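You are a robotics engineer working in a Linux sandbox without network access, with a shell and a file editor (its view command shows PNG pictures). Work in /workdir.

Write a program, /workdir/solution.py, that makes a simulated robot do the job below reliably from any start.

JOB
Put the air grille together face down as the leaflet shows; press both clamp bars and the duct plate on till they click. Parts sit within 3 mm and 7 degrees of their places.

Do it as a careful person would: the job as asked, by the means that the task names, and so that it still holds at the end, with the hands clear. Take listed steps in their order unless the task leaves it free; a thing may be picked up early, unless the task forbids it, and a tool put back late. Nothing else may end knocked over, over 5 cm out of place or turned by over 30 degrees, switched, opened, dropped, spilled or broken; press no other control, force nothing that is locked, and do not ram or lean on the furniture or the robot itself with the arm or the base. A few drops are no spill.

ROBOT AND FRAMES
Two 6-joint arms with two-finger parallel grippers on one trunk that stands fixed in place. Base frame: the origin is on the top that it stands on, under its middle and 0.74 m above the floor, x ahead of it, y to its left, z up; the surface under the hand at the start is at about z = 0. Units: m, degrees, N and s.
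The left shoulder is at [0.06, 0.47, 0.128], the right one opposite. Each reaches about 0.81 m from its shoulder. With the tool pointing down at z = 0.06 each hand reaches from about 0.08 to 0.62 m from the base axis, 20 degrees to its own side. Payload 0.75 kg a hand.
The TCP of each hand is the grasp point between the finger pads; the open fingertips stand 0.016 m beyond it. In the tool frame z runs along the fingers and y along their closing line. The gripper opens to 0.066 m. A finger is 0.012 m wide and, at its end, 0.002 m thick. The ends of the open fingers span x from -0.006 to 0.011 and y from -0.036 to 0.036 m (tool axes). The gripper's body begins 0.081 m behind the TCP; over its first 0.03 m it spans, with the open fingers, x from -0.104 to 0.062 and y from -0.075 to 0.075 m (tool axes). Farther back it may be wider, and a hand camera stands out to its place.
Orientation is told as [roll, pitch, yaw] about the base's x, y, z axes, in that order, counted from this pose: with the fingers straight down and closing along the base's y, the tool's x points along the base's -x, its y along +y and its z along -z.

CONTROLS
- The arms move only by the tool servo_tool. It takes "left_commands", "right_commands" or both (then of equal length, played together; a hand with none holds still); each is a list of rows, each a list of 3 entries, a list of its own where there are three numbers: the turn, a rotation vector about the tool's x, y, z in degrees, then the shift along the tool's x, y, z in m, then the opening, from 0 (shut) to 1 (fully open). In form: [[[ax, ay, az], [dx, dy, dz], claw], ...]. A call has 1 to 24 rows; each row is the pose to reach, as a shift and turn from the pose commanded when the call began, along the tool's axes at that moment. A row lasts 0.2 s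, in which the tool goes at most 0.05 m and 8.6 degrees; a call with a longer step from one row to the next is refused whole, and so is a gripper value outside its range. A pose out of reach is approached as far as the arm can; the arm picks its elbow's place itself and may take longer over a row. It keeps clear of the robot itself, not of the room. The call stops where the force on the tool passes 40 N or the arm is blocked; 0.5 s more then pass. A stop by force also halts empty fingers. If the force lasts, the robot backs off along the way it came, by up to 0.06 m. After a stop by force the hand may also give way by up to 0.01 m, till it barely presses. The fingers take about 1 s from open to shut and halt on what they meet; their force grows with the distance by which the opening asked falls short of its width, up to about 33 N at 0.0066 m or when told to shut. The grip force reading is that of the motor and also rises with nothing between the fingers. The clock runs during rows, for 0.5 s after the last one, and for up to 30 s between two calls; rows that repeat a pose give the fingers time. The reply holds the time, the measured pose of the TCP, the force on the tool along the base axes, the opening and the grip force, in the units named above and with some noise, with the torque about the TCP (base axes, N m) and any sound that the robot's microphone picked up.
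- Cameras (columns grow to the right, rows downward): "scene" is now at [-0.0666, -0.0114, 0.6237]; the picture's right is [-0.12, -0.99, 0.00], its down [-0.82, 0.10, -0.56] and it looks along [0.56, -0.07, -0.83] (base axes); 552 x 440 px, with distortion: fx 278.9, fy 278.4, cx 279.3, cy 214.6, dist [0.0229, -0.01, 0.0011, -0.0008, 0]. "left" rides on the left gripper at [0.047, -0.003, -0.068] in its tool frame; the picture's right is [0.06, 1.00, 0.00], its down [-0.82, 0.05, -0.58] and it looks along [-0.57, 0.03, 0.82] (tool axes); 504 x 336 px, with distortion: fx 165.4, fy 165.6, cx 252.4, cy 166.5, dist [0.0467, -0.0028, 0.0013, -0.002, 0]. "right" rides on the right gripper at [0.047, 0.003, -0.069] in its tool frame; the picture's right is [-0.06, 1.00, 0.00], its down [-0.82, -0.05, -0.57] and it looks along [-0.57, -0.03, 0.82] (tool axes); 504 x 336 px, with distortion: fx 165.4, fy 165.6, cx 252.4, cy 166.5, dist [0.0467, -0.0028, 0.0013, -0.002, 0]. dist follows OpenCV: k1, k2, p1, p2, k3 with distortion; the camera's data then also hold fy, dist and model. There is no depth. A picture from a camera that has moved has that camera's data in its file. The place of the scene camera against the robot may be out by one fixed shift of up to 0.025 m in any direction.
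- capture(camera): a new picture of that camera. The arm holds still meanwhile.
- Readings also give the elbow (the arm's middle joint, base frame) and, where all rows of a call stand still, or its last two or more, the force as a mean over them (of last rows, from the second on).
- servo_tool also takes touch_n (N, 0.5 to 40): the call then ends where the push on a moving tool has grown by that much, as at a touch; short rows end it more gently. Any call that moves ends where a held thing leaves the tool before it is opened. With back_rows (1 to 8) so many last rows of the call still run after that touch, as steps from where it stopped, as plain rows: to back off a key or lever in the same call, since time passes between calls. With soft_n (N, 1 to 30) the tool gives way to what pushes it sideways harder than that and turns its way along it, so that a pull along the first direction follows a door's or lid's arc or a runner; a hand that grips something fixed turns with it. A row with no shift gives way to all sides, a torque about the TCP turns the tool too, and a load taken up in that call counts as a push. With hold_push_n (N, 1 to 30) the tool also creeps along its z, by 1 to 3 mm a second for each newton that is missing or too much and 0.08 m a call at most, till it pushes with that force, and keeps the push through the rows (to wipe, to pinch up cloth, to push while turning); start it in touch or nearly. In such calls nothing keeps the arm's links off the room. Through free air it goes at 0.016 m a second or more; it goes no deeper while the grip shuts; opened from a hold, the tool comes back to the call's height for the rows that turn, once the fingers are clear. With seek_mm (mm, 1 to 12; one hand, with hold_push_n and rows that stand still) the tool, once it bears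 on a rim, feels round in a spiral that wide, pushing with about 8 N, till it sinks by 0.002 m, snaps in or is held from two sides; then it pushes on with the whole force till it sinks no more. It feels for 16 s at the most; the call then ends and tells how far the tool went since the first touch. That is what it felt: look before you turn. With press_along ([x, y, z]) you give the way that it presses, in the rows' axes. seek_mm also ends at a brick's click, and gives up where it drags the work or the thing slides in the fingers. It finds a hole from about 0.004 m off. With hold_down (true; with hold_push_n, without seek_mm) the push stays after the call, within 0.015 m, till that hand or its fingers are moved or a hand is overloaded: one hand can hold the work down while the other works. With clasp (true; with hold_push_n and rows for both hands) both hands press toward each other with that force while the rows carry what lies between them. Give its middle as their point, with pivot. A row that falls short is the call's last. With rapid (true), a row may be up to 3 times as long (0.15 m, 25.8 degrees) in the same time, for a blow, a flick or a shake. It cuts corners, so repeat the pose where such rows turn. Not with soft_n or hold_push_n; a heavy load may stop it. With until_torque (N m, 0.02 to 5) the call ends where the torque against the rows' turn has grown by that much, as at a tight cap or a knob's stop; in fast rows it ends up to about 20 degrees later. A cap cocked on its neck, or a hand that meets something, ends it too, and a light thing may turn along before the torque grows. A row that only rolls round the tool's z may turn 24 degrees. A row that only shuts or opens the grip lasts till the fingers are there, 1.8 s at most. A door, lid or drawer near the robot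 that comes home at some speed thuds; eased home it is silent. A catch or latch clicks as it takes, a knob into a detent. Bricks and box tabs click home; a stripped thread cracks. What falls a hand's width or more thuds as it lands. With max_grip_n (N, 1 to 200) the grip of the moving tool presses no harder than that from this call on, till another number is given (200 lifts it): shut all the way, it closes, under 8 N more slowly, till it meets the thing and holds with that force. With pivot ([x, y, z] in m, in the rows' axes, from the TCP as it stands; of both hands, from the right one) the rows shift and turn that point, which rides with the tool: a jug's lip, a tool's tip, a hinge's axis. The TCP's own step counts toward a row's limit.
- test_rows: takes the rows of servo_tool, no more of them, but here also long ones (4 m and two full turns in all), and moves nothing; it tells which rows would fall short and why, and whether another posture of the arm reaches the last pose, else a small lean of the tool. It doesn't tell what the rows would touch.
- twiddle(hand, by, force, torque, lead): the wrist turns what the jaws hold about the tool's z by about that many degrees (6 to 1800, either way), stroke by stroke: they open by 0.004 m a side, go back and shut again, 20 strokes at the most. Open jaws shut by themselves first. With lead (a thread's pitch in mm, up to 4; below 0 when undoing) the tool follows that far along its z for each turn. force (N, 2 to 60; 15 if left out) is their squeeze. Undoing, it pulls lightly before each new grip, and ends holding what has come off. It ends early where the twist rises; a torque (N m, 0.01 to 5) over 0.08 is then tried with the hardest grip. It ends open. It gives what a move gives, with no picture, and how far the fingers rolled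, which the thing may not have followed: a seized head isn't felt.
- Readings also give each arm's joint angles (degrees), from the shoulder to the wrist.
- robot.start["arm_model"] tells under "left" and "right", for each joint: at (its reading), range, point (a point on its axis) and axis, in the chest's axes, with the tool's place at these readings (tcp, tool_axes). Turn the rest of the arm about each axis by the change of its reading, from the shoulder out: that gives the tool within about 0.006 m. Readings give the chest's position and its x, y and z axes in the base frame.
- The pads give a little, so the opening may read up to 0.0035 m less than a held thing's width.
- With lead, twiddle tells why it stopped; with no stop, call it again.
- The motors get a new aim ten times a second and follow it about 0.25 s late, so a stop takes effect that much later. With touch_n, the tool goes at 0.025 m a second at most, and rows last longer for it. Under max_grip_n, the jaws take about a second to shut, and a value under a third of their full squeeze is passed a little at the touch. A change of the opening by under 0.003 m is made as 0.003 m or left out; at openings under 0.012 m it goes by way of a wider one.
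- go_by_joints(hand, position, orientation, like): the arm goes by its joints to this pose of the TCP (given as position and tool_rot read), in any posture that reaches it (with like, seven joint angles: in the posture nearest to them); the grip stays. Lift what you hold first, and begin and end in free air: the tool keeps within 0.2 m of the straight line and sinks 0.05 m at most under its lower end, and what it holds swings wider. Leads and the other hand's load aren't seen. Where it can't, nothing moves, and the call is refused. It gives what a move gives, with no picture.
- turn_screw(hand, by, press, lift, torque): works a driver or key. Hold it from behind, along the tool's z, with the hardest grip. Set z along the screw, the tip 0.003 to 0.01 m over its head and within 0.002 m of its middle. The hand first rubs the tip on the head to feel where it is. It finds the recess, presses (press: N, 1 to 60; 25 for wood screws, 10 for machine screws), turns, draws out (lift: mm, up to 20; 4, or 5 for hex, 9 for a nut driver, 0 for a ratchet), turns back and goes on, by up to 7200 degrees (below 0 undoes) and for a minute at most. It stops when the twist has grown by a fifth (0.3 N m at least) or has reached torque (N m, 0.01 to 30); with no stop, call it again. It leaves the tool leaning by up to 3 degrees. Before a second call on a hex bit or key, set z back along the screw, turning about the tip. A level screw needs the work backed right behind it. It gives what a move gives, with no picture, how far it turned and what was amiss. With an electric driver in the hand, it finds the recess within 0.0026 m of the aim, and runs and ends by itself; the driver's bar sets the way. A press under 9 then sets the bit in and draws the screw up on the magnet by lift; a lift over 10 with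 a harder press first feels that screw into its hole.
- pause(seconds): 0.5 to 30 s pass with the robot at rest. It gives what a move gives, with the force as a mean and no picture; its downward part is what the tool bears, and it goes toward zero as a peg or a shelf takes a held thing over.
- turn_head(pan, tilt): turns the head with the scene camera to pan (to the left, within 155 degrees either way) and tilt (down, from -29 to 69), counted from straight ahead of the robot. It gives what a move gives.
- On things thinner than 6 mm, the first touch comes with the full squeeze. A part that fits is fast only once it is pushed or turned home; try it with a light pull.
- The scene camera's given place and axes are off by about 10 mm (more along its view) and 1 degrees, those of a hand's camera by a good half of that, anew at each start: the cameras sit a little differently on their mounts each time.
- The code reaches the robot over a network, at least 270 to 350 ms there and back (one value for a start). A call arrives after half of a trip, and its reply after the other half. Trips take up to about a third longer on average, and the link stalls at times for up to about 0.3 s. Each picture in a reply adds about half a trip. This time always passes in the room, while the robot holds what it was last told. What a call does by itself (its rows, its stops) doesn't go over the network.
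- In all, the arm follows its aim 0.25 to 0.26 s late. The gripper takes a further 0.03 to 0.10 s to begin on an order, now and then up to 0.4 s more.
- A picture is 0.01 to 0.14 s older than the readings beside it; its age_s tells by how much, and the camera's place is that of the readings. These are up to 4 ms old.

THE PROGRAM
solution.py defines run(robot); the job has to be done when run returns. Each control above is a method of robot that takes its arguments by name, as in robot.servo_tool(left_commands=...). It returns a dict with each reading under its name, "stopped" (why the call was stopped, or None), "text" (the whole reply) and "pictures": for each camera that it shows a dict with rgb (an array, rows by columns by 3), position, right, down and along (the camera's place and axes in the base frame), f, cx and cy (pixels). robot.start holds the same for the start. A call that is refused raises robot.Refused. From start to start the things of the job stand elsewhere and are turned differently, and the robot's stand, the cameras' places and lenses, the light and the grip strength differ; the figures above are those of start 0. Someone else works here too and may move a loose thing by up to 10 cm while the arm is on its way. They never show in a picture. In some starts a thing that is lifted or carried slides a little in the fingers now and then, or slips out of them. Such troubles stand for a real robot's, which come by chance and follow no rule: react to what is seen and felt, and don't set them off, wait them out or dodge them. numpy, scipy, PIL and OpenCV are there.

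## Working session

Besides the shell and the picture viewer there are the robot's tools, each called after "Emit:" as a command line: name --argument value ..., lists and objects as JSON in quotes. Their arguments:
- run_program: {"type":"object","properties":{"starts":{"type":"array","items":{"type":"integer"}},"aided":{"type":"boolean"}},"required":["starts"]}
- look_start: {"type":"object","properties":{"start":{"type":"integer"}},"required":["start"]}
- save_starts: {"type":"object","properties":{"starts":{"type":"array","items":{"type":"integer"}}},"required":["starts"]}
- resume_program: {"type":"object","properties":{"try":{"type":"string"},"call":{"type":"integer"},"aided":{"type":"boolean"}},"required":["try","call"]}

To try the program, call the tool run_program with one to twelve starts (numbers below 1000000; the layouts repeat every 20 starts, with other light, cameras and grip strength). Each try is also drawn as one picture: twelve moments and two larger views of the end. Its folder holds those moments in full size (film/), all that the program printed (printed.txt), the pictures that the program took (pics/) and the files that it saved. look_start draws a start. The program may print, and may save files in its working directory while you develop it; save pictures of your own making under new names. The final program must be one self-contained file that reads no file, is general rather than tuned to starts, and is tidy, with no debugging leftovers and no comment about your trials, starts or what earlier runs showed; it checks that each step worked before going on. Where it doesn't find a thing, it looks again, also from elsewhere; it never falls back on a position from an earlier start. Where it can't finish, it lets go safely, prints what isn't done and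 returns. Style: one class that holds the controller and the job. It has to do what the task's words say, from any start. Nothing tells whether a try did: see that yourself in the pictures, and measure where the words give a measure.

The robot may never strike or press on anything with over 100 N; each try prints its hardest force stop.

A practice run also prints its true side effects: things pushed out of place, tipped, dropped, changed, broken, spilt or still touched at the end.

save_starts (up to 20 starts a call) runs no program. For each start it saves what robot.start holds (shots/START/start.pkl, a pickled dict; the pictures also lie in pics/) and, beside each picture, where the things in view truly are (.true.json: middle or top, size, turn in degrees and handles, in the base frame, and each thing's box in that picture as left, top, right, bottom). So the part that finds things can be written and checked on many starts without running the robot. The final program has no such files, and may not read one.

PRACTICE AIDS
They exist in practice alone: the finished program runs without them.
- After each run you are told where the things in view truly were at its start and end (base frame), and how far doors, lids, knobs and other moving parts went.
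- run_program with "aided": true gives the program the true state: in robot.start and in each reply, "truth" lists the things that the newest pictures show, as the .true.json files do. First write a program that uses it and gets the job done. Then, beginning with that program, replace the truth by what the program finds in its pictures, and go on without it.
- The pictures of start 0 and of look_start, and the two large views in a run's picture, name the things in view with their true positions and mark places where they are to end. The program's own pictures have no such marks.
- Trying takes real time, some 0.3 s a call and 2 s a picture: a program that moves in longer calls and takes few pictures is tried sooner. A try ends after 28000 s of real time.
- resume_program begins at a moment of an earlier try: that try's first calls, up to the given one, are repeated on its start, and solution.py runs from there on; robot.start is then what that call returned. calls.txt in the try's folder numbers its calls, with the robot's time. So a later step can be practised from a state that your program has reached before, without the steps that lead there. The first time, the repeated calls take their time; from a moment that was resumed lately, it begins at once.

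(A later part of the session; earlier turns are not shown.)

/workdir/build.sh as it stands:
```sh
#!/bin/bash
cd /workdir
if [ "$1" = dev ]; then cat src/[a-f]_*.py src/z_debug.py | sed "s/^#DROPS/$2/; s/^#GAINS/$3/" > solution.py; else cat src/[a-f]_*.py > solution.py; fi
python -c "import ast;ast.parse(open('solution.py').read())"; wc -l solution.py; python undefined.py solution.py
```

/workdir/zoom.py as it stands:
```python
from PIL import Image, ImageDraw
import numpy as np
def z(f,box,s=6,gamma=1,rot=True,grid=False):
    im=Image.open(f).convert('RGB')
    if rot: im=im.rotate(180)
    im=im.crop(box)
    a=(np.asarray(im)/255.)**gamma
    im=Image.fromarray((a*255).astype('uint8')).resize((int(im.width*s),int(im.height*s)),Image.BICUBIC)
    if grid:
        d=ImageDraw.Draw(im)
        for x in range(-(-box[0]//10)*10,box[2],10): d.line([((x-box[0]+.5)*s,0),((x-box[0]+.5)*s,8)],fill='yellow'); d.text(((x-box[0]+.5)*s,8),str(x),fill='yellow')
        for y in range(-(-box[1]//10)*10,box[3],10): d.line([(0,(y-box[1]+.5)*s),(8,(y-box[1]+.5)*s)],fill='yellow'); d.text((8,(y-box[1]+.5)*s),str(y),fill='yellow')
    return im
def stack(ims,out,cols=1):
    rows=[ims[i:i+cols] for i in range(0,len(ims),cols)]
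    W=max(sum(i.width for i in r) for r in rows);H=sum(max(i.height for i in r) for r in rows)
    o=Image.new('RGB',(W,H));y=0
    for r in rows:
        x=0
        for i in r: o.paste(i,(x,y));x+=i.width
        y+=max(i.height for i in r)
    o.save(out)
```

```bash
cd /workdir; ./build.sh; rm -rf src_v10; cp -r src src_v10; cp solution.py solution_v10_prod.py; cat src/a_geom.py src/b_shape.py | head -330
```

```text
1522 solution.py
undefined []
no attr [] unused methods [] unused globals [] long []
"""Puts the air grille together: slats, clamp bars, filter cassette, duct plate, draught shutter.

Every part is a small solid model whose edges are fitted to the camera pictures. A part in the
hand is steered into place by measuring it and its seat in one and the same picture.
Lengths are in millimetres and angles in degrees, except in the calls to the robot.
"""
import re
from functools import partial
from itertools import product
from types import SimpleNamespace as Record

import cv2
import numpy as np
from numpy.linalg import inv, norm
from scipy.optimize import least_squares
from scipy.spatial import ConvexHull
from scipy.spatial.transform import Rotation


# ---------------------------------------------------------------- poses (4 x 4 matrices)

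def pose(position=(0, 0, 0), turn=(0, 0, 0)):
    """A pose from a position and a rotation vector."""
    T = np.eye(4)
    T[:3, :3] = cv2.Rodrigues(np.radians(np.array(turn, float)))[0]
    T[:3, 3] = position
    return T


def flat(x=0, y=0, z=0, yaw=0):
    return pose((x, y, z), (0, 0, yaw))


def unpose(T):
    """Position and rotation vector as six numbers."""
    return np.r_[T[:3, 3], Rotation.from_matrix(T[:3, :3]).as_rotvec(degrees=True)]


def apply(T, points):
    return np.asarray(points, float) @ T[:3, :3].T + T[:3, 3]


def yaw_of(T):
    return np.degrees(np.arctan2(T[1, 0], T[0, 0]))


def wrap(angle, period=360):
    return (angle + period / 2) % period - period / 2


def level(T, z=None):
    """The same pose without its tilt."""
    return flat(T[0, 3], T[1, 3], T[2, 3] if z is None else z, yaw_of(T))

# ---------------------------------------------------------------- solid models

PAINT = dict(table=(170, 150, 125), board=(185, 145, 95), white=(220, 212, 198), black=(55, 53, 50),
             orange=(200, 100, 62), teal=(72, 125, 115), mesh=(68, 65, 61), steel=(150, 150, 150),
             flap=(90, 90, 90), shadow=(60, 58, 55), lit=(400, 385, 360))


def box(paint, xs, ys, zs):
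    return [(np.array([(x, y, z) for x in xs for y in ys for z in zs], float), paint)]


def prism(paint, section, axis, ends):
    return [(np.array([np.insert(p, axis, e) for p in np.array(section, float) for e in ends]), paint)]


def disc(paint, radius, zs, sides=24):
    angles = np.arange(sides) * 2 * np.pi / sides
    return prism(paint, radius * np.c_[np.cos(angles), np.sin(angles)], 2, zs)


def ring(paint, radii, zs, sides=24):
    angles = np.array([0, 0, 1, 1]) * 2 * np.pi / sides
    section = np.tile(radii, 2)[:, None] * np.c_[np.cos(angles), np.sin(angles)]
    return around(prism(paint, section, 2, zs), sides)


def moved(solids, T):
    return [(apply(T, corners), paint) for corners, paint in solids]


def around(solids, copies):
    return [s for k in range(copies) for s in moved(solids, flat(yaw=360 * k / copies))]


def model(solids, spacing=2.5):
    """Convex solids as face planes for ray casting, with points spread along their edges."""
    faces, points, spans = [], [], []
    for corners, _ in solids:
        planes = ConvexHull(corners).equations
        planes = planes[np.unique(planes.round(5) + 0.0, axis=0, return_index=True)[1]]
        faces.append(planes)
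        on = (abs(corners @ planes[:, :3].T + planes[:, 3]) < 1e-4).astype(int)
        for i, j in np.argwhere(np.triu(on @ on.T == 2, 1)):
            count = max(1, int(norm(corners[j] - corners[i]) / spacing))
            span = (corners[j] - corners[i]) / count
            points += [corners[i] + (k + 0.5) * span for k in range(count)]
            spans += [span] * count
    # The few edges across a long thin part are all that tells where it ends, so they count for more.
    spans = np.array(spans)
    lengthwise = abs(spans[:, 0]) > abs(spans[:, 1:]).max(1)
    crosswise = abs(spans[:, 1]) > abs(spans[:, ::2]).max(1)
    emphasis = np.where(crosswise, np.clip(lengthwise.sum() / max(3 * crosswise.sum(), 1), 1, 16), 1)
    most = max(map(len, faces))
    middles = np.array([corners.mean(0) for corners, _ in solids])
    return Record(solids=solids, planes=np.array([np.resize(f, (most, 4)) for f in faces]),
                  points=np.array(points), spans=spans, emphasis=emphasis, middles=middles,
                  radii=np.array([norm(c - m, axis=1).max() for (c, _), m in zip(solids, middles)]),
                  colours=np.array([PAINT[paint] for _, paint in solids], float))


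def only(shape, keep):
    """The model with just some of its edge points."""
    return Record(**{**vars(shape), **{key: vars(shape)[key][keep] for key in ('points', 'spans', 'emphasis')}})


def buried(bodies, points):
    """How many of the points lie inside (model, pose) bodies."""
    return sum((np.einsum('ijk,lk->lij', shape.planes, np.c_[points, np.ones(len(points))] @ inv(T).T) < 0)
               .all(2).any(1).sum() for shape, T in bodies)


def cast(bodies, eye, rays):
    """Depth, colour and normal where unit rays from the eye first meet (model, pose) bodies."""
    depth = np.full(len(rays), np.inf)
    colour, normal = np.zeros((2, len(rays), 3))
    for shape, T in bodies:
        origin, local = apply(inv(T), eye), rays @ T[:3, :3]
        towards = shape.middles - origin
        ray, solid = np.nonzero((towards ** 2).sum(1) - (local @ towards.T) ** 2 < shape.radii ** 2)
        planes = shape.planes[solid]
        slope = np.einsum('ijk,ik->ij', planes[..., :3], local[ray]) + 1e-12
        reach = -(shape.planes[..., :3] @ origin + shape.planes[..., 3])[solid] / slope
        entries = np.where(slope < 0, reach, -np.inf)
        entry = entries.max(1)
        hit = np.flatnonzero((entry > 0) & (entry < np.where(slope > 0, reach, np.inf).min(1))
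                             & (entry < depth[ray]))
        hit = hit[np.argsort(-entry[hit])]
        depth[ray[hit]] = entry[hit]
        colour[ray[hit]] = shape.colours[solid[hit]]
        normal[ray[hit]] = planes[hit, entries[hit].argmax(1), :3] @ T[:3, :3].T
    return depth, colour, normal
```

```bash
cd /workdir; cat src/c_parts.py src/e_arm.py; grep -n "^class \|open(\|truth\|pickle\|import " solution.py
```

```text
# ---------------------------------------------------------------- the parts (origin: middle of the underside)

def frame_solids():
    """The slots run along x; the combs and the seats of the clamp bars lie at x = -50 and 50."""
    wall = prism('white', [(80, 3), (84, 3), (84, 44), (81.1, 44), (80, 40)], 0, (-84, 84))
    solids = around(wall + box('white', (-105, 105), (80, 105), (0, 3)), 4)
    comb = box('black', (45, 55), (-80, 80), (3, 4))
    for y in range(-70, 71, 20):
        tooth = [(y + s * w, z) for s in (-1, 1) for w, z in ((7.85, 4), (7.85, 12), (5.85, 16))]
        comb += prism('black', tooth, 0, (45, 55))
    for ys in ((-80, -74), (74, 80)):
        comb += box('black', (43.35, 56.65), ys, (12, 24))
        for s in (-1, 1):
            post = [(50 + s * w, z) for w, z in ((6.65, 12), (10.35, 12), (10.35, 33.4), (8.85, 33.4), (6.65, 29.9))]
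            comb += prism('black', post, 1, ys)
    return solids + around(comb, 2)


def cassette_solids():
    quarter = box('teal', (-79.2, 71.7), (71.7, 79.2), (0, 8.5)) + box('teal', (10, 71.7), (-2.9, 2.9), (1, 8.5))
    return around(quarter, 4) + disc('teal', 11, (1, 24)) + box('mesh', (-71.7, 71.7), (-71.7, 71.7), (1, 6))


def plate_solids():
    return (box('steel', (-88.5, 88.5), (-88.5, 88.5), (0, 11)) + ring('steel', (37.6, 40), (11, 46))
            + ring('steel', (33.3, 37.6), (11, 23.5)))


def shutter_solids():
    """The tab runs along x."""
    return (ring('white', (31.5, 36), (0, 18)) + disc('flap', 31.5, (1, 7))
            + box('white', (-31.5, 31.5), (-2, 2), (2, 18)) + box('white', (-17.5, 17.5), (-2, 2), (18, 38)))


def finger_solids(opening, whole=False):
    """The fingertips in the tool frame or, if `whole`, all of the fingers that the camera sees."""
    tip = ((-2.2, 8.0), (0.3, 1.2), 16)
    pieces = [[tip, ((-10.7, 13.4), (2.4, 11.8), -10)]]
    if whole:
        pieces = [[tip, ((-20, 18), (3.5, 21), -36), ((-45, 18), (4, 26), -85)],
                  [((-20, 17), (4, 22), -33), ((-20, 21), (4, 34), -42), ((-20, 21), (4, 42), -85)]]
    return [(np.array([(x, side * (opening / 2 + y), z) for xs, ys, z in piece for x in xs for y in ys]), 'black')
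            for piece in pieces for side in (-1, 1)]


def new_kind(name, solids, period, floor, **handling):
    """A sort of thing: it looks the same every `period` degrees and usually rests at height `floor`.

    The fingertips take it at `pinch`, from the direction `first` and `every` so many degrees on, with a `lean`
    between two limits, open by `wide` before and by `loose` after; they then read about `thick`. To see all of it,
    the hand stays `aback` of that place. It enters its seat with its underside at height `mouth`. `cue` weighs red,
    green and blue to make it stand out from its surroundings.
    """
    shape = model(solids)
    size = np.ptp(shape.points, axis=0)
    return Record(identity=object(), name=name, shape=shape, period=period, floor=floor, top=size[2],
                  ground='board' if floor else 'table', radius=norm(shape.points[:, :2], axis=1).max(),
                  slim=size[0] > 5 * size[1],
                  **{'first': 0, 'every': 180, 'lean': (0, 30), 'aback': 0, 'mouth': 44, **handling})


WHITENESS, PALENESS, REDNESS, GLOW = (0, 0, 1), (-1, 0, 1), (2.5, -2.5, 0), (2.5, -2, 0)
SLAT = new_kind('slat', box('white', (-79, 79), (-1.5, 1.5), (0, 20)), 180, 9,
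                pinch=(-35, 0, 8), lean=(10, 30), wide=22, loose=9, thick=1.8, cue=WHITENESS)
FLAT_SLAT = new_kind('slat', box('white', (-79, 79), (-10, 10), (0, 2.5)), 180, 0,
                     pinch=(-30, 0, -3), aback=12, wide=32, loose=30, thick=18.7, cue=WHITENESS)
# Held out aslant, a slat shows a face that is in the shade and ends that are not.
OFFERED_SLAT = new_kind('slat', box('white', (-78.8, 78.8), (-1.5, 1.5), (0, 20))
                        + around(box('lit', (78.8, 79), (-1.5, 1.5), (0, 20)), 2), 180, 9)
OFFERED_SLAT.shape.emphasis[OFFERED_SLAT.shape.spans[:, 2] != 0] = 3
BAR = new_kind('clamp bar', box('orange', (-79.5, 79.5), (-6, 6), (0, 10)), 180, 9,
               pinch=(-36, 0, 2), lean=(10, 30), wide=26, loose=20, thick=10.7, cue=GLOW)
SIDEWAYS_BAR = new_kind('clamp bar', box('orange', (-79.5, 79.5), (-5, 5), (0, 12)), 180, 9,
                        pinch=(-36, 0, 2), lean=(10, 30), wide=26, loose=20, thick=8.7, cue=GLOW)
CASSETTE = new_kind('filter cassette', cassette_solids(), 90, 9,
                    pinch=(0, 0, 11), every=15, wide=50, loose=36, thick=20.6)
PLATE = new_kind('duct plate', plate_solids(), 90, 9, pinch=(0, 38.8, 29), every=15, wide=26, loose=16, thick=2.2)
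SHUTTER = new_kind('draught shutter', shutter_solids(), 180, 9,
                   pinch=(0, 0, 23), wide=30, loose=16, thick=3.8, mouth=82)
# Taken by the ends of its tab, a shutter that lies crosswise to the arm can be reached from farther away.
ENDWISE_SHUTTER = new_kind('draught shutter', shutter_solids(), 180, 9,
                           pinch=(0, 0, 23), first=90, lean=(0, 40), wide=52, loose=46, thick=34.7, mouth=82)
SHUTTERS = SHUTTER, ENDWISE_SHUTTER
FRAME = new_kind('frame', frame_solids(), 180, 0, pinch=(0, 82, 32), every=90, wide=24, loose=20, thick=3)
RACK = new_kind('row of slats', [s for k in range(-3, 4) for s in moved(SLAT.shape.solids, flat(0, 28 * k))], 180, 9)
# What a long part becomes by a quarter turn about its length.
SLAT.rolled, FLAT_SLAT.rolled, BAR.rolled, SIDEWAYS_BAR.rolled = FLAT_SLAT, SLAT, SIDEWAYS_BAR, BAR


def assembled(parts):
    """The frame with parts in it as one thing, without the edges that are lost in its shadows."""
    solids = list(FRAME.shape.solids)
    for part in parts:
        solids += moved(part.kind.shape.solids, part.seat)
        if part.kind is SLAT:
            solids += moved(box('shadow', (-81, 81), (-20, 20), (-4, -3.5)), part.seat)
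        if part.kind is PLATE:
            solids += moved(ring('shadow', (37.4, 37.6), (11, 45.8)) + disc('shadow', 37.5, (11, 23.6)), part.seat)
    shape = model(solids)
    shape.emphasis[:] = 1
    x, y, z = shape.points.T
    inside, radius = np.maximum(abs(x), abs(y)) < 82, np.hypot(x, y)
    shaded = inside & (z < 20) & (y < max([part.seat[1, 3] + 8 for part in parts if part.kind is SLAT], default=-99))
    shiny = (radius < 41) & (z > 46) & ((z < 81.9) | (radius > 37.7))
    work = Record(**{**vars(FRAME), 'shape': only(shape, ~shaded & ~shiny & ((z > 0.6) | ~inside))})
    # Once a part covers the frame, the fingers find no room at its wall and take it by that part.
    cover, height = parts[-1].kind, parts[-1].seat[2, 3]
    if not cover.slim:
        vars(work).update({key: vars(cover)[key] for key in ('every', 'wide', 'loose', 'thick')},
                          pinch=np.add(cover.pinch, (0, 0, height)), top=cover.top + height)
    return work

# ---------------------------------------------------------------- the arms

SIDE = dict(left=1, right=-1)
DOWN = pose(turn=(0, 180, 0))
UPPER_ARM, FOREARM, HAND = np.array([60, 0, 300]), 300, 199.7
OPEN = 66.0
LONGEST = 590           # the greatest distance from shoulder to wrist that is used
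JOINT_RANGES = np.array([(-170, -100, 5, -170, -100, -168), (170, 68, 171, 170, 123, 168)])
HAND_BALLS = np.array([(-62, 0, -120), (10, -35, -120), (10, 35, -120), (45, 0, -95), (0, 0, -200), (0, 0, -45)])


def shoulder(hand):
    return np.array([60, 470 * SIDE[hand], 128])


def tool_pose(hand, joints):
    waist, lift, elbow, roll, wrist, spin = joints
    s = -SIDE[hand]
    return (flat(*shoulder(hand), s * waist) @ pose(turn=(0, lift, 0)) @ pose(UPPER_ARM, (0, elbow - 90, 0))
            @ pose((FOREARM, 0, 0), (s * roll, 0, 0)) @ pose(turn=(0, wrist, 0))
            @ pose((HAND, 0, 0), (s * spin, 0, 0)) @ pose(turn=(0, 90, 0)))


def stretch(hand, T):
    """Distance from the shoulder to the wrist with the tool at T."""
    return norm(T[:3, 3] - HAND * T[:3, 2] - shoulder(hand))


def joint_angles(hand, T):
    wrist = T[:3, 3] - HAND * T[:3, 2] - shoulder(hand)
    upper, kink = norm(UPPER_ARM), np.arctan2(UPPER_ARM[0], UPPER_ARM[2])
    bend = np.arccos(np.clip((wrist @ wrist - upper ** 2 - FOREARM ** 2) / (2 * upper * FOREARM), -1, 1))
    lift = (np.arctan2(norm(wrist[:2]), wrist[2]) - kink
            - np.arctan2(FOREARM * np.sin(bend), upper + FOREARM * np.cos(bend)))
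    waist, lift, elbow = np.degrees([np.arctan2(wrist[1], wrist[0]), lift, bend + kink])
    rest = inv(flat(yaw=waist) @ pose(turn=(0, lift + elbow - 90, 0))) @ T @ pose(turn=(0, -90, 0))
    roll, pitch, spin = Rotation.from_matrix(rest[:3, :3]).as_euler('XYX', degrees=True)
    s = -SIDE[hand]
    return np.array([s * waist, lift, elbow, s * roll, pitch, s * spin])


def hand_at(position, yaw, lean=0):
    """The tool pointing down with its camera looking along `yaw`, its fingers leaning that way."""
    return flat(*position, yaw) @ pose(turn=(0, -lean, 0)) @ DOWN


def tips_at(position, yaw, lean=0):
    """As `hand_at`, with the position being that of the fingertips."""
    return hand_at(position, yaw, lean) @ pose((-3, 0, -16))


def raised(T, height):
    return pose((0, 0, height)) @ T


def withdrawn(T, distance):
    """The tool moved upwards within the plane of its fingers, clear of what is between them."""
    way = np.array([0, 0, 1]) - T[2, 1] * T[:3, 1]
    return pose(distance * way / norm(way)) @ T


def heading(hand, position):
    """The direction in which the arm points to reach a position."""
    x, y = position[:2] - shoulder(hand)[:2]
    return np.degrees(np.arctan2(y, x))


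def joint_play(hand, T):
    """How far each joint has to be aimed off against its sag, and how far its friction holds it back."""
    out = norm((T[:3, 3] - HAND * T[:3, 2] - shoulder(hand))[:2]) - 200
    return (np.array([0, -0.35 - 0.0026 * out, -0.55, 0, 0, 0]),
            np.array([0.27, 0.3 + 0.0015 * out, 0.5, 0.12, 0.17, 0.33]))


def between(A, B, share):
    step = unpose(inv(A) @ B) * share
    return A @ pose(step[:3], step[3:])


def joint_offsets(sightings):
    """The offsets of both arms' joint readings with which the things seen lie level and stay where they are."""
    def misfit(offsets):
        terms, earlier = [offsets / np.tile((1.7, 1, 1, 4, 4, 4), 2)], {}
        offsets = dict(zip(SIDE, offsets.reshape(2, 6)))
        for hand, thing, joints, in_tool in sightings:
            T = tool_pose(hand, joints + offsets[hand]) @ in_tool
            terms.append([(T[2, 3] - thing.kind.floor) / 1.5, *np.degrees(T[:2, 2]) / 0.35])
            before, seen_by = earlier.get(id(thing), (T, hand))
            step = unpose(inv(before) @ T)
            step[5] = wrap(step[5], thing.kind.period)
            terms.append(step[[0, 1, 5]] / ((1, 1, 0.4) if hand == seen_by else (3, 3, 2)))
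            earlier[id(thing)] = T, hand
        return np.concatenate(terms)

    rough = least_squares(misfit, np.zeros(12), loss='soft_l1').x
    return dict(zip(SIDE, least_squares(misfit, rough, loss='cauchy', f_scale=2).x.reshape(2, 6)))


def hand_points(opening):
    """Points on the fingers and under the camera and the rail, in the tool frame."""
    fingers = [(3 + x * (5 + 0.25 * up), side * (opening / 2 + out * (2 + 0.42 * up)), 16 - up)
               for x, side, out, up in product((-1, 1), (-1, 1), (0, 0.35, 0.7, 1), (6, 14, 24, 36))]
    return np.array(fingers + [(x, y, -62) for x, y in product((50, 65), (-20, 0, 20))])


def crowding(T, other=None):
    """How far a hand at T comes too near to the trunk, to what stands behind the work, or to another hand."""
    balls = apply(T, HAND_BALLS)
    trunk = 110 - norm(balls[:, :2], axis=1).min()
    ahead = (balls[:, 0] + 45 - 0.35 * balls[:, 2]).max() - max(T[0, 3], 440)
    beside = 0 if other is None else 115 - norm(balls[:, None] - apply(other, HAND_BALLS), axis=2).min()
    return max(trunk, 0) + max(beside, 0) + 0.3 * max(ahead, 0)


def within_reach(hand, T):
    """The pose, moved towards the shoulder or away from it as far as need be."""
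    outward = (T[:3, 3] - HAND * T[:3, 2] - shoulder(hand)) * (1, 1, 0)
    T = pose(outward * max(150 / norm(outward) - 1, 0)) @ T
    while stretch(hand, T) > LONGEST:
        T = pose(-2 * outward / norm(outward)) @ T
    return T


def rows_needed(A, B, pace):
    change = unpose(inv(A) @ B)
    return max(norm(change[:3]) / pace, norm(change[3:]) / 6, 1e-3)


def shares(A, B, pace):
    return np.linspace(0, 1, int(np.ceil(rows_needed(A, B, pace))) + 1)
7:import re
8:from functools import partial
9:from itertools import product
10:from types import SimpleNamespace as Record
12:import cv2
13:import numpy as np
14:from numpy.linalg import inv, norm
15:from scipy.optimize import least_squares
16:from scipy.spatial import ConvexHull
17:from scipy.spatial.transform import Rotation
764:class GrilleJob:
```

Emit:
run_program --starts '[430,431,432,433,434,435,436,437,438,439]'

```text
start 430: the program ran to its end; ended at 747 s after 362 calls; force stops 0; side effects: none; picture: runs/050_start430/film.png
truly, at the start (base frame, m): grille frame middle [0.289, -0.035, 0.022], turned -94.0 degrees; grille slat middle [0.175, 0.22, 0.019], turned -90.0 degrees; grille slat middle [0.203, 0.22, 0.019], turned -90.0 degrees; grille slat middle [0.231, 0.22, 0.019], turned -90.0 degrees; grille slat middle [0.259, 0.22, 0.019], turned -90.0 degrees; grille slat middle [0.287, 0.22, 0.019], turned -90.0 degrees; grille slat middle [0.315, 0.22, 0.019], turned -90.0 degrees; grille slat middle [0.343, 0.22, 0.019], turned -90.0 degrees; filter cassette middle [0.181, -0.299, 0.021], turned 139.0 degrees; draught shutter middle [0.475, 0.28, 0.028], turned -14.0 degrees; clamp bar middle [0.375, 0.176, 0.014], turned 179.0 degrees; clamp bar middle [0.452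, 0.121, 0.014], turned -14.0 degrees; duct plate middle [0.434, -0.285, 0.032], turned -91.0 degrees; grille slat board middle [0.33, 0.22, 0.009], turned -90.0 degrees; grille filter board middle [0.339, -0.284, 0.005], turned -91.0 degrees; air grille leaflet middle [0.628, -0.043, 0.133], turned -91.0 degrees
truly, at the end (base frame, m): grille frame middle [0.295, -0.045, 0.022], turned -95.0 degrees; draught shutter middle [0.296, -0.046, 0.079], turned -94.0 degrees; duct plate middle [0.295, -0.045, 0.059], turned -95.0 degrees; grille filter board middle [0.339, -0.284, 0.005], turned -91.0 degrees; grille slat board middle [0.331, 0.22, 0.009], turned -90.0 degrees
The grille is assembled.

start 431: the program ran to its end; ended at 970 s after 479 calls; force stops 0; side effects: none; picture: runs/050_start431/film.png
truly, at the start (base frame, m): grille frame middle [0.33, 0.011, 0.022], turned -92.0 degrees; grille slat middle [0.22, 0.27, 0.019], turned -90.0 degrees; grille slat middle [0.248, 0.27, 0.019], turned -90.0 degrees; grille slat middle [0.276, 0.27, 0.019], turned -90.0 degrees; grille slat middle [0.304, 0.269, 0.019], turned -90.0 degrees; grille slat middle [0.332, 0.269, 0.019], turned -90.0 degrees; grille slat middle [0.36, 0.269, 0.019], turned -90.0 degrees; grille slat middle [0.388, 0.269, 0.019], turned -90.0 degrees; filter cassette middle [0.222, -0.303, 0.021], turned -97.0 degrees; draught shutter middle [0.564, 0.34, 0.026], turned -174.0 degrees; clamp bar middle [0.422, 0.269, 0.014], turned 0.0 degrees; clamp bar middle [0.454, 0.269, 0.014], turned 0.0 degrees; duct plate middle [0.487, -0.274, 0.032], turned -90.0 degrees; grille slat board middle [0.375, 0.269, 0.009], turned -90.0 degrees; grille filter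 board middle [0.392, -0.274, 0.005], turned -90.0 degrees; air grille leaflet middle [0.679, -0.03, 0.133], turned -90.0 degrees
truly, at the end (base frame, m): grille frame middle [0.339, 0.009, 0.022], turned -91.0 degrees; draught shutter middle [0.339, 0.007, 0.079], turned 88.0 degrees; duct plate middle [0.339, 0.009, 0.059], turned -91.0 degrees; grille slat board middle [0.375, 0.269, 0.009], turned -90.0 degrees; grille filter board middle [0.392, -0.274, 0.005], turned -90.0 degrees
The grille is assembled.

start 432: the program ran to its end; ended at 808 s after 371 calls; force stops 0; side effects: none; picture: runs/050_start432/film.png
truly, at the start (base frame, m): grille frame middle [0.314, -0.014, 0.022], turned -84.0 degrees; grille slat middle [0.221, 0.246, 0.019], turned -93.0 degrees; grille slat middle [0.249, 0.244, 0.019], turned -93.0 degrees; grille slat middle [0.277, 0.243, 0.019], turned -93.0 degrees; grille slat middle [0.305, 0.242, 0.019], turned -93.0 degrees; grille slat middle [0.333, 0.24, 0.019], turned -93.0 degrees; grille slat middle [0.361, 0.239, 0.019], turned -93.0 degrees; grille slat middle [0.389, 0.238, 0.019], turned -93.0 degrees; filter cassette middle [0.223, -0.299, 0.021], turned -108.0 degrees; draught shutter middle [0.548, 0.252, 0.028], turned 160.0 degrees; clamp bar middle [0.423, 0.256, 0.014], turned -7.0 degrees; clamp bar middle [0.454, 0.235, 0.014], turned -3.0 degrees; duct plate middle [0.446, -0.363, 0.032], turned -86.0 degrees; grille filter board middle [0.39, -0.275, 0.005], turned -90.0 degrees; grille slat board middle [0.376, 0.238, 0.009], turned -93.0 degrees; air grille leaflet middle [0.676, -0.03, 0.133], turned -90.0 degrees
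truly, at the end (base frame, m): grille frame middle [0.318, -0.019, 0.022], turned -83.0 degrees; draught shutter middle [0.317, -0.02, 0.079], turned 97.0 degrees; duct plate middle [0.318, -0.019, 0.059], turned -84.0 degrees; grille filter board middle [0.39, -0.275, 0.005], turned -90.0 degrees; grille slat board middle [0.376, 0.238, 0.009], turned -93.0 degrees
The grille is assembled.

start 433: the program ran to its end; ended at 843 s after 399 calls; force stops 0; side effects: none; picture: runs/050_start433/film.png
truly, at the start (base frame, m): grille frame middle [0.305, 0.013, 0.022], turned 84.0 degrees; grille slat middle [0.225, 0.27, 0.019], turned -90.0 degrees; grille slat middle [0.253, 0.27, 0.019], turned -90.0 degrees; grille slat middle [0.281, 0.27, 0.019], turned -90.0 degrees; grille slat middle [0.309, 0.27, 0.019], turned -90.0 degrees; grille slat middle [0.337, 0.27, 0.019], turned -90.0 degrees; grille slat middle [0.365, 0.27, 0.019], turned -90.0 degrees; grille slat middle [0.393, 0.27, 0.019], turned -90.0 degrees; filter cassette middle [0.23, -0.31, 0.021], turned -150.0 degrees; draught shutter middle [0.541, 0.338, 0.028], turned -169.0 degrees; clamp bar middle [0.427, 0.27, 0.014], turned 0.0 degrees; clamp bar middle [0.459, 0.27, 0.014], turned 0.0 degrees; duct plate middle [0.48, -0.336, 0.032], turned 172.0 degrees; grille slat board middle [0.38, 0.27, 0.009], turned -90.0 degrees; grille filter board middle [0.386, -0.237, 0.005], turned -91.0 degrees; air grille leaflet middle [0.675, 0.004, 0.133], turned -91.0 degrees
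truly, at the end (base frame, m): grille frame middle [0.31, 0.009, 0.022], turned 84.0 degrees; draught shutter middle [0.312, 0.009, 0.079], turned 84.0 degrees; duct plate middle [0.31, 0.009, 0.059], turned 174.0 degrees; grille slat board middle [0.38, 0.27, 0.009], turned -90.0 degrees; grille filter board middle [0.386, -0.237, 0.005], turned -91.0 degrees
The grille is assembled.

start 434: the program ran to its end; ended at 881 s after 424 calls; force stops 0; side effects: none; picture: runs/050_start434/film.png
truly, at the start (base frame, m): grille frame middle [0.321, 0.007, 0.022], turned -176.0 degrees; grille slat middle [0.225, 0.27, 0.019], turned -90.0 degrees; grille slat middle [0.253, 0.27, 0.019], turned -90.0 degrees; grille slat middle [0.281, 0.27, 0.019], turned -90.0 degrees; grille slat middle [0.309, 0.27, 0.019], turned -90.0 degrees; grille slat middle [0.337, 0.27, 0.019], turned -90.0 degrees; grille slat middle [0.365, 0.27, 0.019], turned -90.0 degrees; grille slat middle [0.393, 0.27, 0.019], turned -90.0 degrees; filter cassette middle [0.29, -0.225, 0.021], turned -90.0 degrees; draught shutter middle [0.525, 0.361, 0.028], turned 21.0 degrees; clamp bar middle [0.427, 0.27, 0.014], turned 0.0 degrees; clamp bar middle [0.456, 0.257, 0.014], turned 0.0 degrees; duct plate middle [0.485, -0.225, 0.032], turned -90.0 degrees; grille slat board middle [0.38, 0.27, 0.009], turned -90.0 degrees; grille filter board middle [0.39, -0.225, 0.005], turned -90.0 degrees; air grille leaflet middle [0.676, 0.02, 0.133], turned -90.0 degrees
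truly, at the end (base frame, m): grille frame middle [0.326, 0.003, 0.022], turned -176.0 degrees; draught shutter middle [0.325, 0.003, 0.079], turned 2.0 degrees; duct plate middle [0.326, 0.003, 0.059], turned -86.0 degrees; grille slat board middle [0.381, 0.27, 0.009], turned -90.0 degrees; grille filter board middle [0.39, -0.225, 0.005], turned -90.0 degrees
The grille is assembled.

start 435: the program ran to its end; ended at 744 s after 344 calls; force stops 0; side effects: none; picture: runs/050_start435/film.png
truly, at the start (base frame, m): grille frame middle [0.34, 0.02, 0.022], turned -90.0 degrees; grille slat middle [0.22, 0.27, 0.019], turned -90.0 degrees; grille slat middle [0.248, 0.27, 0.019], turned -90.0 degrees; grille slat middle [0.276, 0.27, 0.019], turned -90.0 degrees; grille slat middle [0.304, 0.27, 0.019], turned -90.0 degrees; grille slat middle [0.332, 0.27, 0.019], turned -90.0 degrees; grille slat middle [0.36, 0.27, 0.019], turned -90.0 degrees; grille slat middle [0.388, 0.27, 0.019], turned -90.0 degrees; filter cassette middle [0.224, -0.291, 0.021], turned -37.0 degrees; draught shutter middle [0.568, 0.308, 0.026], turned -179.0 degrees; clamp bar middle [0.422, 0.27, 0.014], turned 0.0 degrees; clamp bar middle [0.454, 0.269, 0.014], turned 0.0 degrees; duct plate middle [0.514, -0.322, 0.03], turned -5.0 degrees; grille filter board middle [0.39, -0.225, 0.005], turned -90.0 degrees; grille slat board middle [0.375, 0.27, 0.009], turned -90.0 degrees; air grille leaflet middle [0.676, 0.02, 0.133], turned -90.0 degrees
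truly, at the end (base frame, m): grille frame middle [0.344, 0.016, 0.022], turned -90.0 degrees; draught shutter middle [0.343, 0.015, 0.079], turned 91.0 degrees; duct plate middle [0.344, 0.016, 0.059], turned -90.0 degrees; grille slat board middle [0.375, 0.27, 0.009], turned -90.0 degrees; grille filter board middle [0.39, -0.225, 0.005], turned -90.0 degrees
The grille is assembled.

start 436: the program ran to its end; ended at 830 s after 379 calls; force stops 0; side effects: none; picture: runs/050_start436/film.png
truly, at the start (base frame, m): grille frame middle [0.327, 0.02, 0.022], turned -94.0 degrees; grille slat middle [0.218, 0.277, 0.019], turned -85.0 degrees; grille slat middle [0.246, 0.279, 0.019], turned -85.0 degrees; grille slat middle [0.274, 0.281, 0.019], turned -85.0 degrees; grille slat middle [0.302, 0.284, 0.019], turned -85.0 degrees; grille slat middle [0.33, 0.286, 0.019], turned -85.0 degrees; grille slat middle [0.358, 0.288, 0.019], turned -85.0 degrees; grille slat middle [0.386, 0.291, 0.019], turned -85.0 degrees; filter cassette middle [0.221, -0.286, 0.021], turned 147.0 degrees; draught shutter middle [0.539, 0.388, 0.027], turned 1.0 degrees; clamp bar middle [0.419, 0.293, 0.014], turned 5.0 degrees; clamp bar middle [0.451, 0.296, 0.014], turned 5.0 degrees; duct plate middle [0.485, -0.225, 0.032], turned -90.0 degrees; grille slat board middle [0.373, 0.29, 0.009], turned -85.0 degrees; grille filter board middle [0.39, -0.225, 0.005], turned -90.0 degrees; air grille leaflet middle [0.676, 0.02, 0.133], turned -90.0 degrees
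truly, at the end (base frame, m): grille frame middle [0.336, 0.018, 0.022], turned -94.0 degrees; draught shutter middle [0.336, 0.019, 0.079], turned -94.0 degrees; duct plate middle [0.336, 0.018, 0.059], turned -94.0 degrees; grille slat board middle [0.374, 0.29, 0.009], turned -85.0 degrees; grille filter board middle [0.39, -0.225, 0.005], turned -90.0 degrees
The grille is assembled.

start 437: the program ran to its end; ended at 817 s after 363 calls; force stops 0; side effects: none; picture: runs/050_start437/film.png
truly, at the start (base frame, m): grille frame middle [0.336, 0.116, 0.022], turned -82.0 degrees; grille slat middle [0.218, 0.37, 0.019], turned -88.0 degrees; grille slat middle [0.246, 0.371, 0.019], turned -88.0 degrees; grille slat middle [0.274, 0.372, 0.019], turned -88.0 degrees; grille slat middle [0.302, 0.373, 0.019], turned -88.0 degrees; grille slat middle [0.33, 0.374, 0.019], turned -88.0 degrees; grille slat middle [0.358, 0.375, 0.019], turned -88.0 degrees; grille slat middle [0.386, 0.376, 0.019], turned -88.0 degrees; filter cassette middle [0.221, -0.214, 0.021], turned 90.0 degrees; draught shutter middle [0.51, 0.38, 0.028], turned -88.0 degrees; clamp bar middle [0.42, 0.377, 0.014], turned 2.0 degrees; clamp bar middle [0.452, 0.378, 0.014], turned 2.0 degrees; duct plate middle [0.485, -0.147, 0.032], turned -90.0 degrees; grille slat board middle [0.373, 0.375, 0.009], turned -88.0 degrees; grille filter board middle [0.39, -0.147, 0.005], turned -90.0 degrees
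truly, at the end (base frame, m): grille frame middle [0.338, 0.115, 0.022], turned -81.0 degrees; draught shutter middle [0.338, 0.114, 0.079], turned -81.0 degrees; duct plate middle [0.338, 0.115, 0.059], turned -81.0 degrees; grille slat board middle [0.374, 0.375, 0.009], turned -88.0 degrees; grille filter board middle [0.39, -0.147, 0.005], turned -90.0 degrees
The grille is assembled.

start 438: the program ran to its end; ended at 834 s after 394 calls; force stops 0; side effects: none; picture: runs/050_start438/film.png
truly, at the start (base frame, m): grille frame middle [0.329, -0.045, 0.022], turned -98.0 degrees; grille slat middle [0.225, 0.22, 0.019], turned -90.0 degrees; grille slat middle [0.253, 0.22, 0.019], turned -90.0 degrees; grille slat middle [0.281, 0.22, 0.019], turned -90.0 degrees; grille slat middle [0.309, 0.22, 0.019], turned -90.0 degrees; grille slat middle [0.337, 0.22, 0.019], turned -90.0 degrees; grille slat middle [0.365, 0.22, 0.019], turned -90.0 degrees; grille slat middle [0.393, 0.22, 0.019], turned -90.0 degrees; filter cassette middle [0.292, -0.297, 0.021], turned -90.0 degrees; draught shutter middle [0.524, 0.186, 0.028], turned -5.0 degrees; clamp bar middle [0.427, 0.22, 0.014], turned 0.0 degrees; clamp bar middle [0.459, 0.22, 0.014], turned 0.0 degrees; duct plate middle [0.487, -0.297, 0.032], turned -90.0 degrees; grille slat board middle [0.38, 0.22, 0.009], turned -90.0 degrees; grille filter board middle [0.392, -0.297, 0.005], turned -90.0 degrees; air grille leaflet middle [0.677, -0.051, 0.133], turned -90.0 degrees
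truly, at the end (base frame, m): grille frame middle [0.337, -0.058, 0.022], turned -98.0 degrees; draught shutter middle [0.337, -0.057, 0.079], turned -97.0 degrees; duct plate middle [0.337, -0.058, 0.059], turned -98.0 degrees; grille filter board middle [0.392, -0.297, 0.005], turned -90.0 degrees; grille slat board middle [0.38, 0.22, 0.009], turned -90.0 degrees
The grille is assembled.

start 439: the program ran to its end; ended at 862 s after 403 calls; force stops 0; side effects: none; picture: runs/050_start439/film.png
truly, at the start (base frame, m): grille frame middle [0.376, 0.025, 0.022], turned 174.0 degrees; grille slat middle [0.223, 0.3, 0.019], turned -89.0 degrees; grille slat middle [0.251, 0.301, 0.019], turned -89.0 degrees; grille slat middle [0.279, 0.301, 0.019], turned -89.0 degrees; grille slat middle [0.307, 0.301, 0.019], turned -89.0 degrees; grille slat middle [0.335, 0.302, 0.019], turned -89.0 degrees; grille slat middle [0.363, 0.302, 0.019], turned -89.0 degrees; grille slat middle [0.391, 0.303, 0.019], turned -89.0 degrees; filter cassette middle [0.233, -0.239, 0.021], turned 114.0 degrees; draught shutter middle [0.515, 0.305, 0.028], turned -89.0 degrees; clamp bar middle [0.425, 0.303, 0.014], turned 1.0 degrees; clamp bar middle [0.457, 0.304, 0.014], turned 1.0 degrees; duct plate middle [0.49, -0.316, 0.032], turned -110.0 degrees; grille filter board middle [0.39, -0.225, 0.005], turned -90.0 degrees; grille slat board middle [0.378, 0.303, 0.009], turned -89.0 degrees; air grille leaflet middle [0.676, 0.02, 0.133], turned -90.0 degrees
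truly, at the end (base frame, m): grille frame middle [0.384, 0.02, 0.022], turned 175.0 degrees; draught shutter middle [0.385, 0.02, 0.079], turned -5.0 degrees; duct plate middle [0.384, 0.02, 0.059], turned -95.0 degrees; grille slat board middle [0.378, 0.302, 0.009], turned -89.0 degrees; grille filter board middle [0.39, -0.225, 0.005], turned -90.0 degrees
The grille is assembled.
```

```bash
cd /workdir; cat inside.py; python inside.py 050; for d in runs/050_*; do echo $d: $(cat $d/printed.txt | tr '\n' '|'); done; cat seq.py
```

```text
import sys,glob,os,re
from PIL import Image,ImageDraw
from zoom import stack
# inside.py RUN: the watcher's pictures before the cassette and before the plate
ims=[]
for d in sorted(sum((glob.glob(f'runs/{a}*') for a in sys.argv[1:]),[])):
    fs=sorted(glob.glob(d+'/pics/*.png'))[3:]
    seq=''.join(os.path.basename(f).split('_')[1][0] for f in fs)
    hits=[m.start()+2 for m in re.finditer('rrlll',seq) if m.start()>50]
    for i in hits[-2:]:
        im=Image.open(fs[i]).convert('RGB').crop((130,20,374,220)).resize((366,300),Image.BICUBIC).point(lambda v:255*(v/255)**.75)
        ImageDraw.Draw(im).text((2,2),d[5:]+' '+os.path.basename(fs[i]),fill=(255,255,0));ims.append(im)
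    print(d,hits,len(seq))
stack(ims,"v/a.png",6)
runs/050_start430 [75, 82] 93
runs/050_start431 [101, 108] 121
runs/050_start432 [81, 88] 102
runs/050_start433 [83, 92] 103
runs/050_start434 [84, 91] 103
runs/050_start435 [77, 84] 96
runs/050_start436 [84, 91] 103
runs/050_start437 [84, 92] 104
runs/050_start438 [81, 88] 102
runs/050_start439 [82, 89] 101
runs/050_start430: The grille is assembled.|
runs/050_start431: The grille is assembled.|
runs/050_start432: The grille is assembled.|
runs/050_start433: The grille is assembled.|
runs/050_start434: The grille is assembled.|
runs/050_start435: The grille is assembled.|
runs/050_start436: The grille is assembled.|
runs/050_start437: The grille is assembled.|
runs/050_start438: The grille is assembled.|
runs/050_start439: The grille is assembled.|
import glob,os,sys
from PIL import Image,ImageDraw
from zoom import stack
# seq.py RUN "indices" cols scale crop: a production run's own pictures
d='runs/'+sys.argv[1];s=float(sys.argv[4]);crop=eval(sys.argv[5])
caps=[l.split() for l in open(d+'/calls.txt') if 'capture' in l]
fs=sorted(glob.glob(d+'/pics/*.png'),key=lambda f:int(os.path.basename(f).split('_')[0]))[3:]
print(''.join(os.path.basename(f).split('_')[1][0] for f in fs))
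ims=[]
for i in eval(sys.argv[2]):
    if i>=len(fs): continue
    im=Image.open(fs[i]).convert('RGB').crop(crop);im=im.resize((int(im.width*s),int(im.height*s)),Image.BICUBIC).point(lambda v:255*(v/255)**float(os.environ.get("G",.75)))
    ImageDraw.Draw(im).text((2,2),f'{i} #{caps[i][0]} {caps[i][1]}s '+os.path.basename(fs[i]),fill=(255,255,0));ims.append(im)
stack(ims,'v/a.png',int(sys.argv[3]))
```

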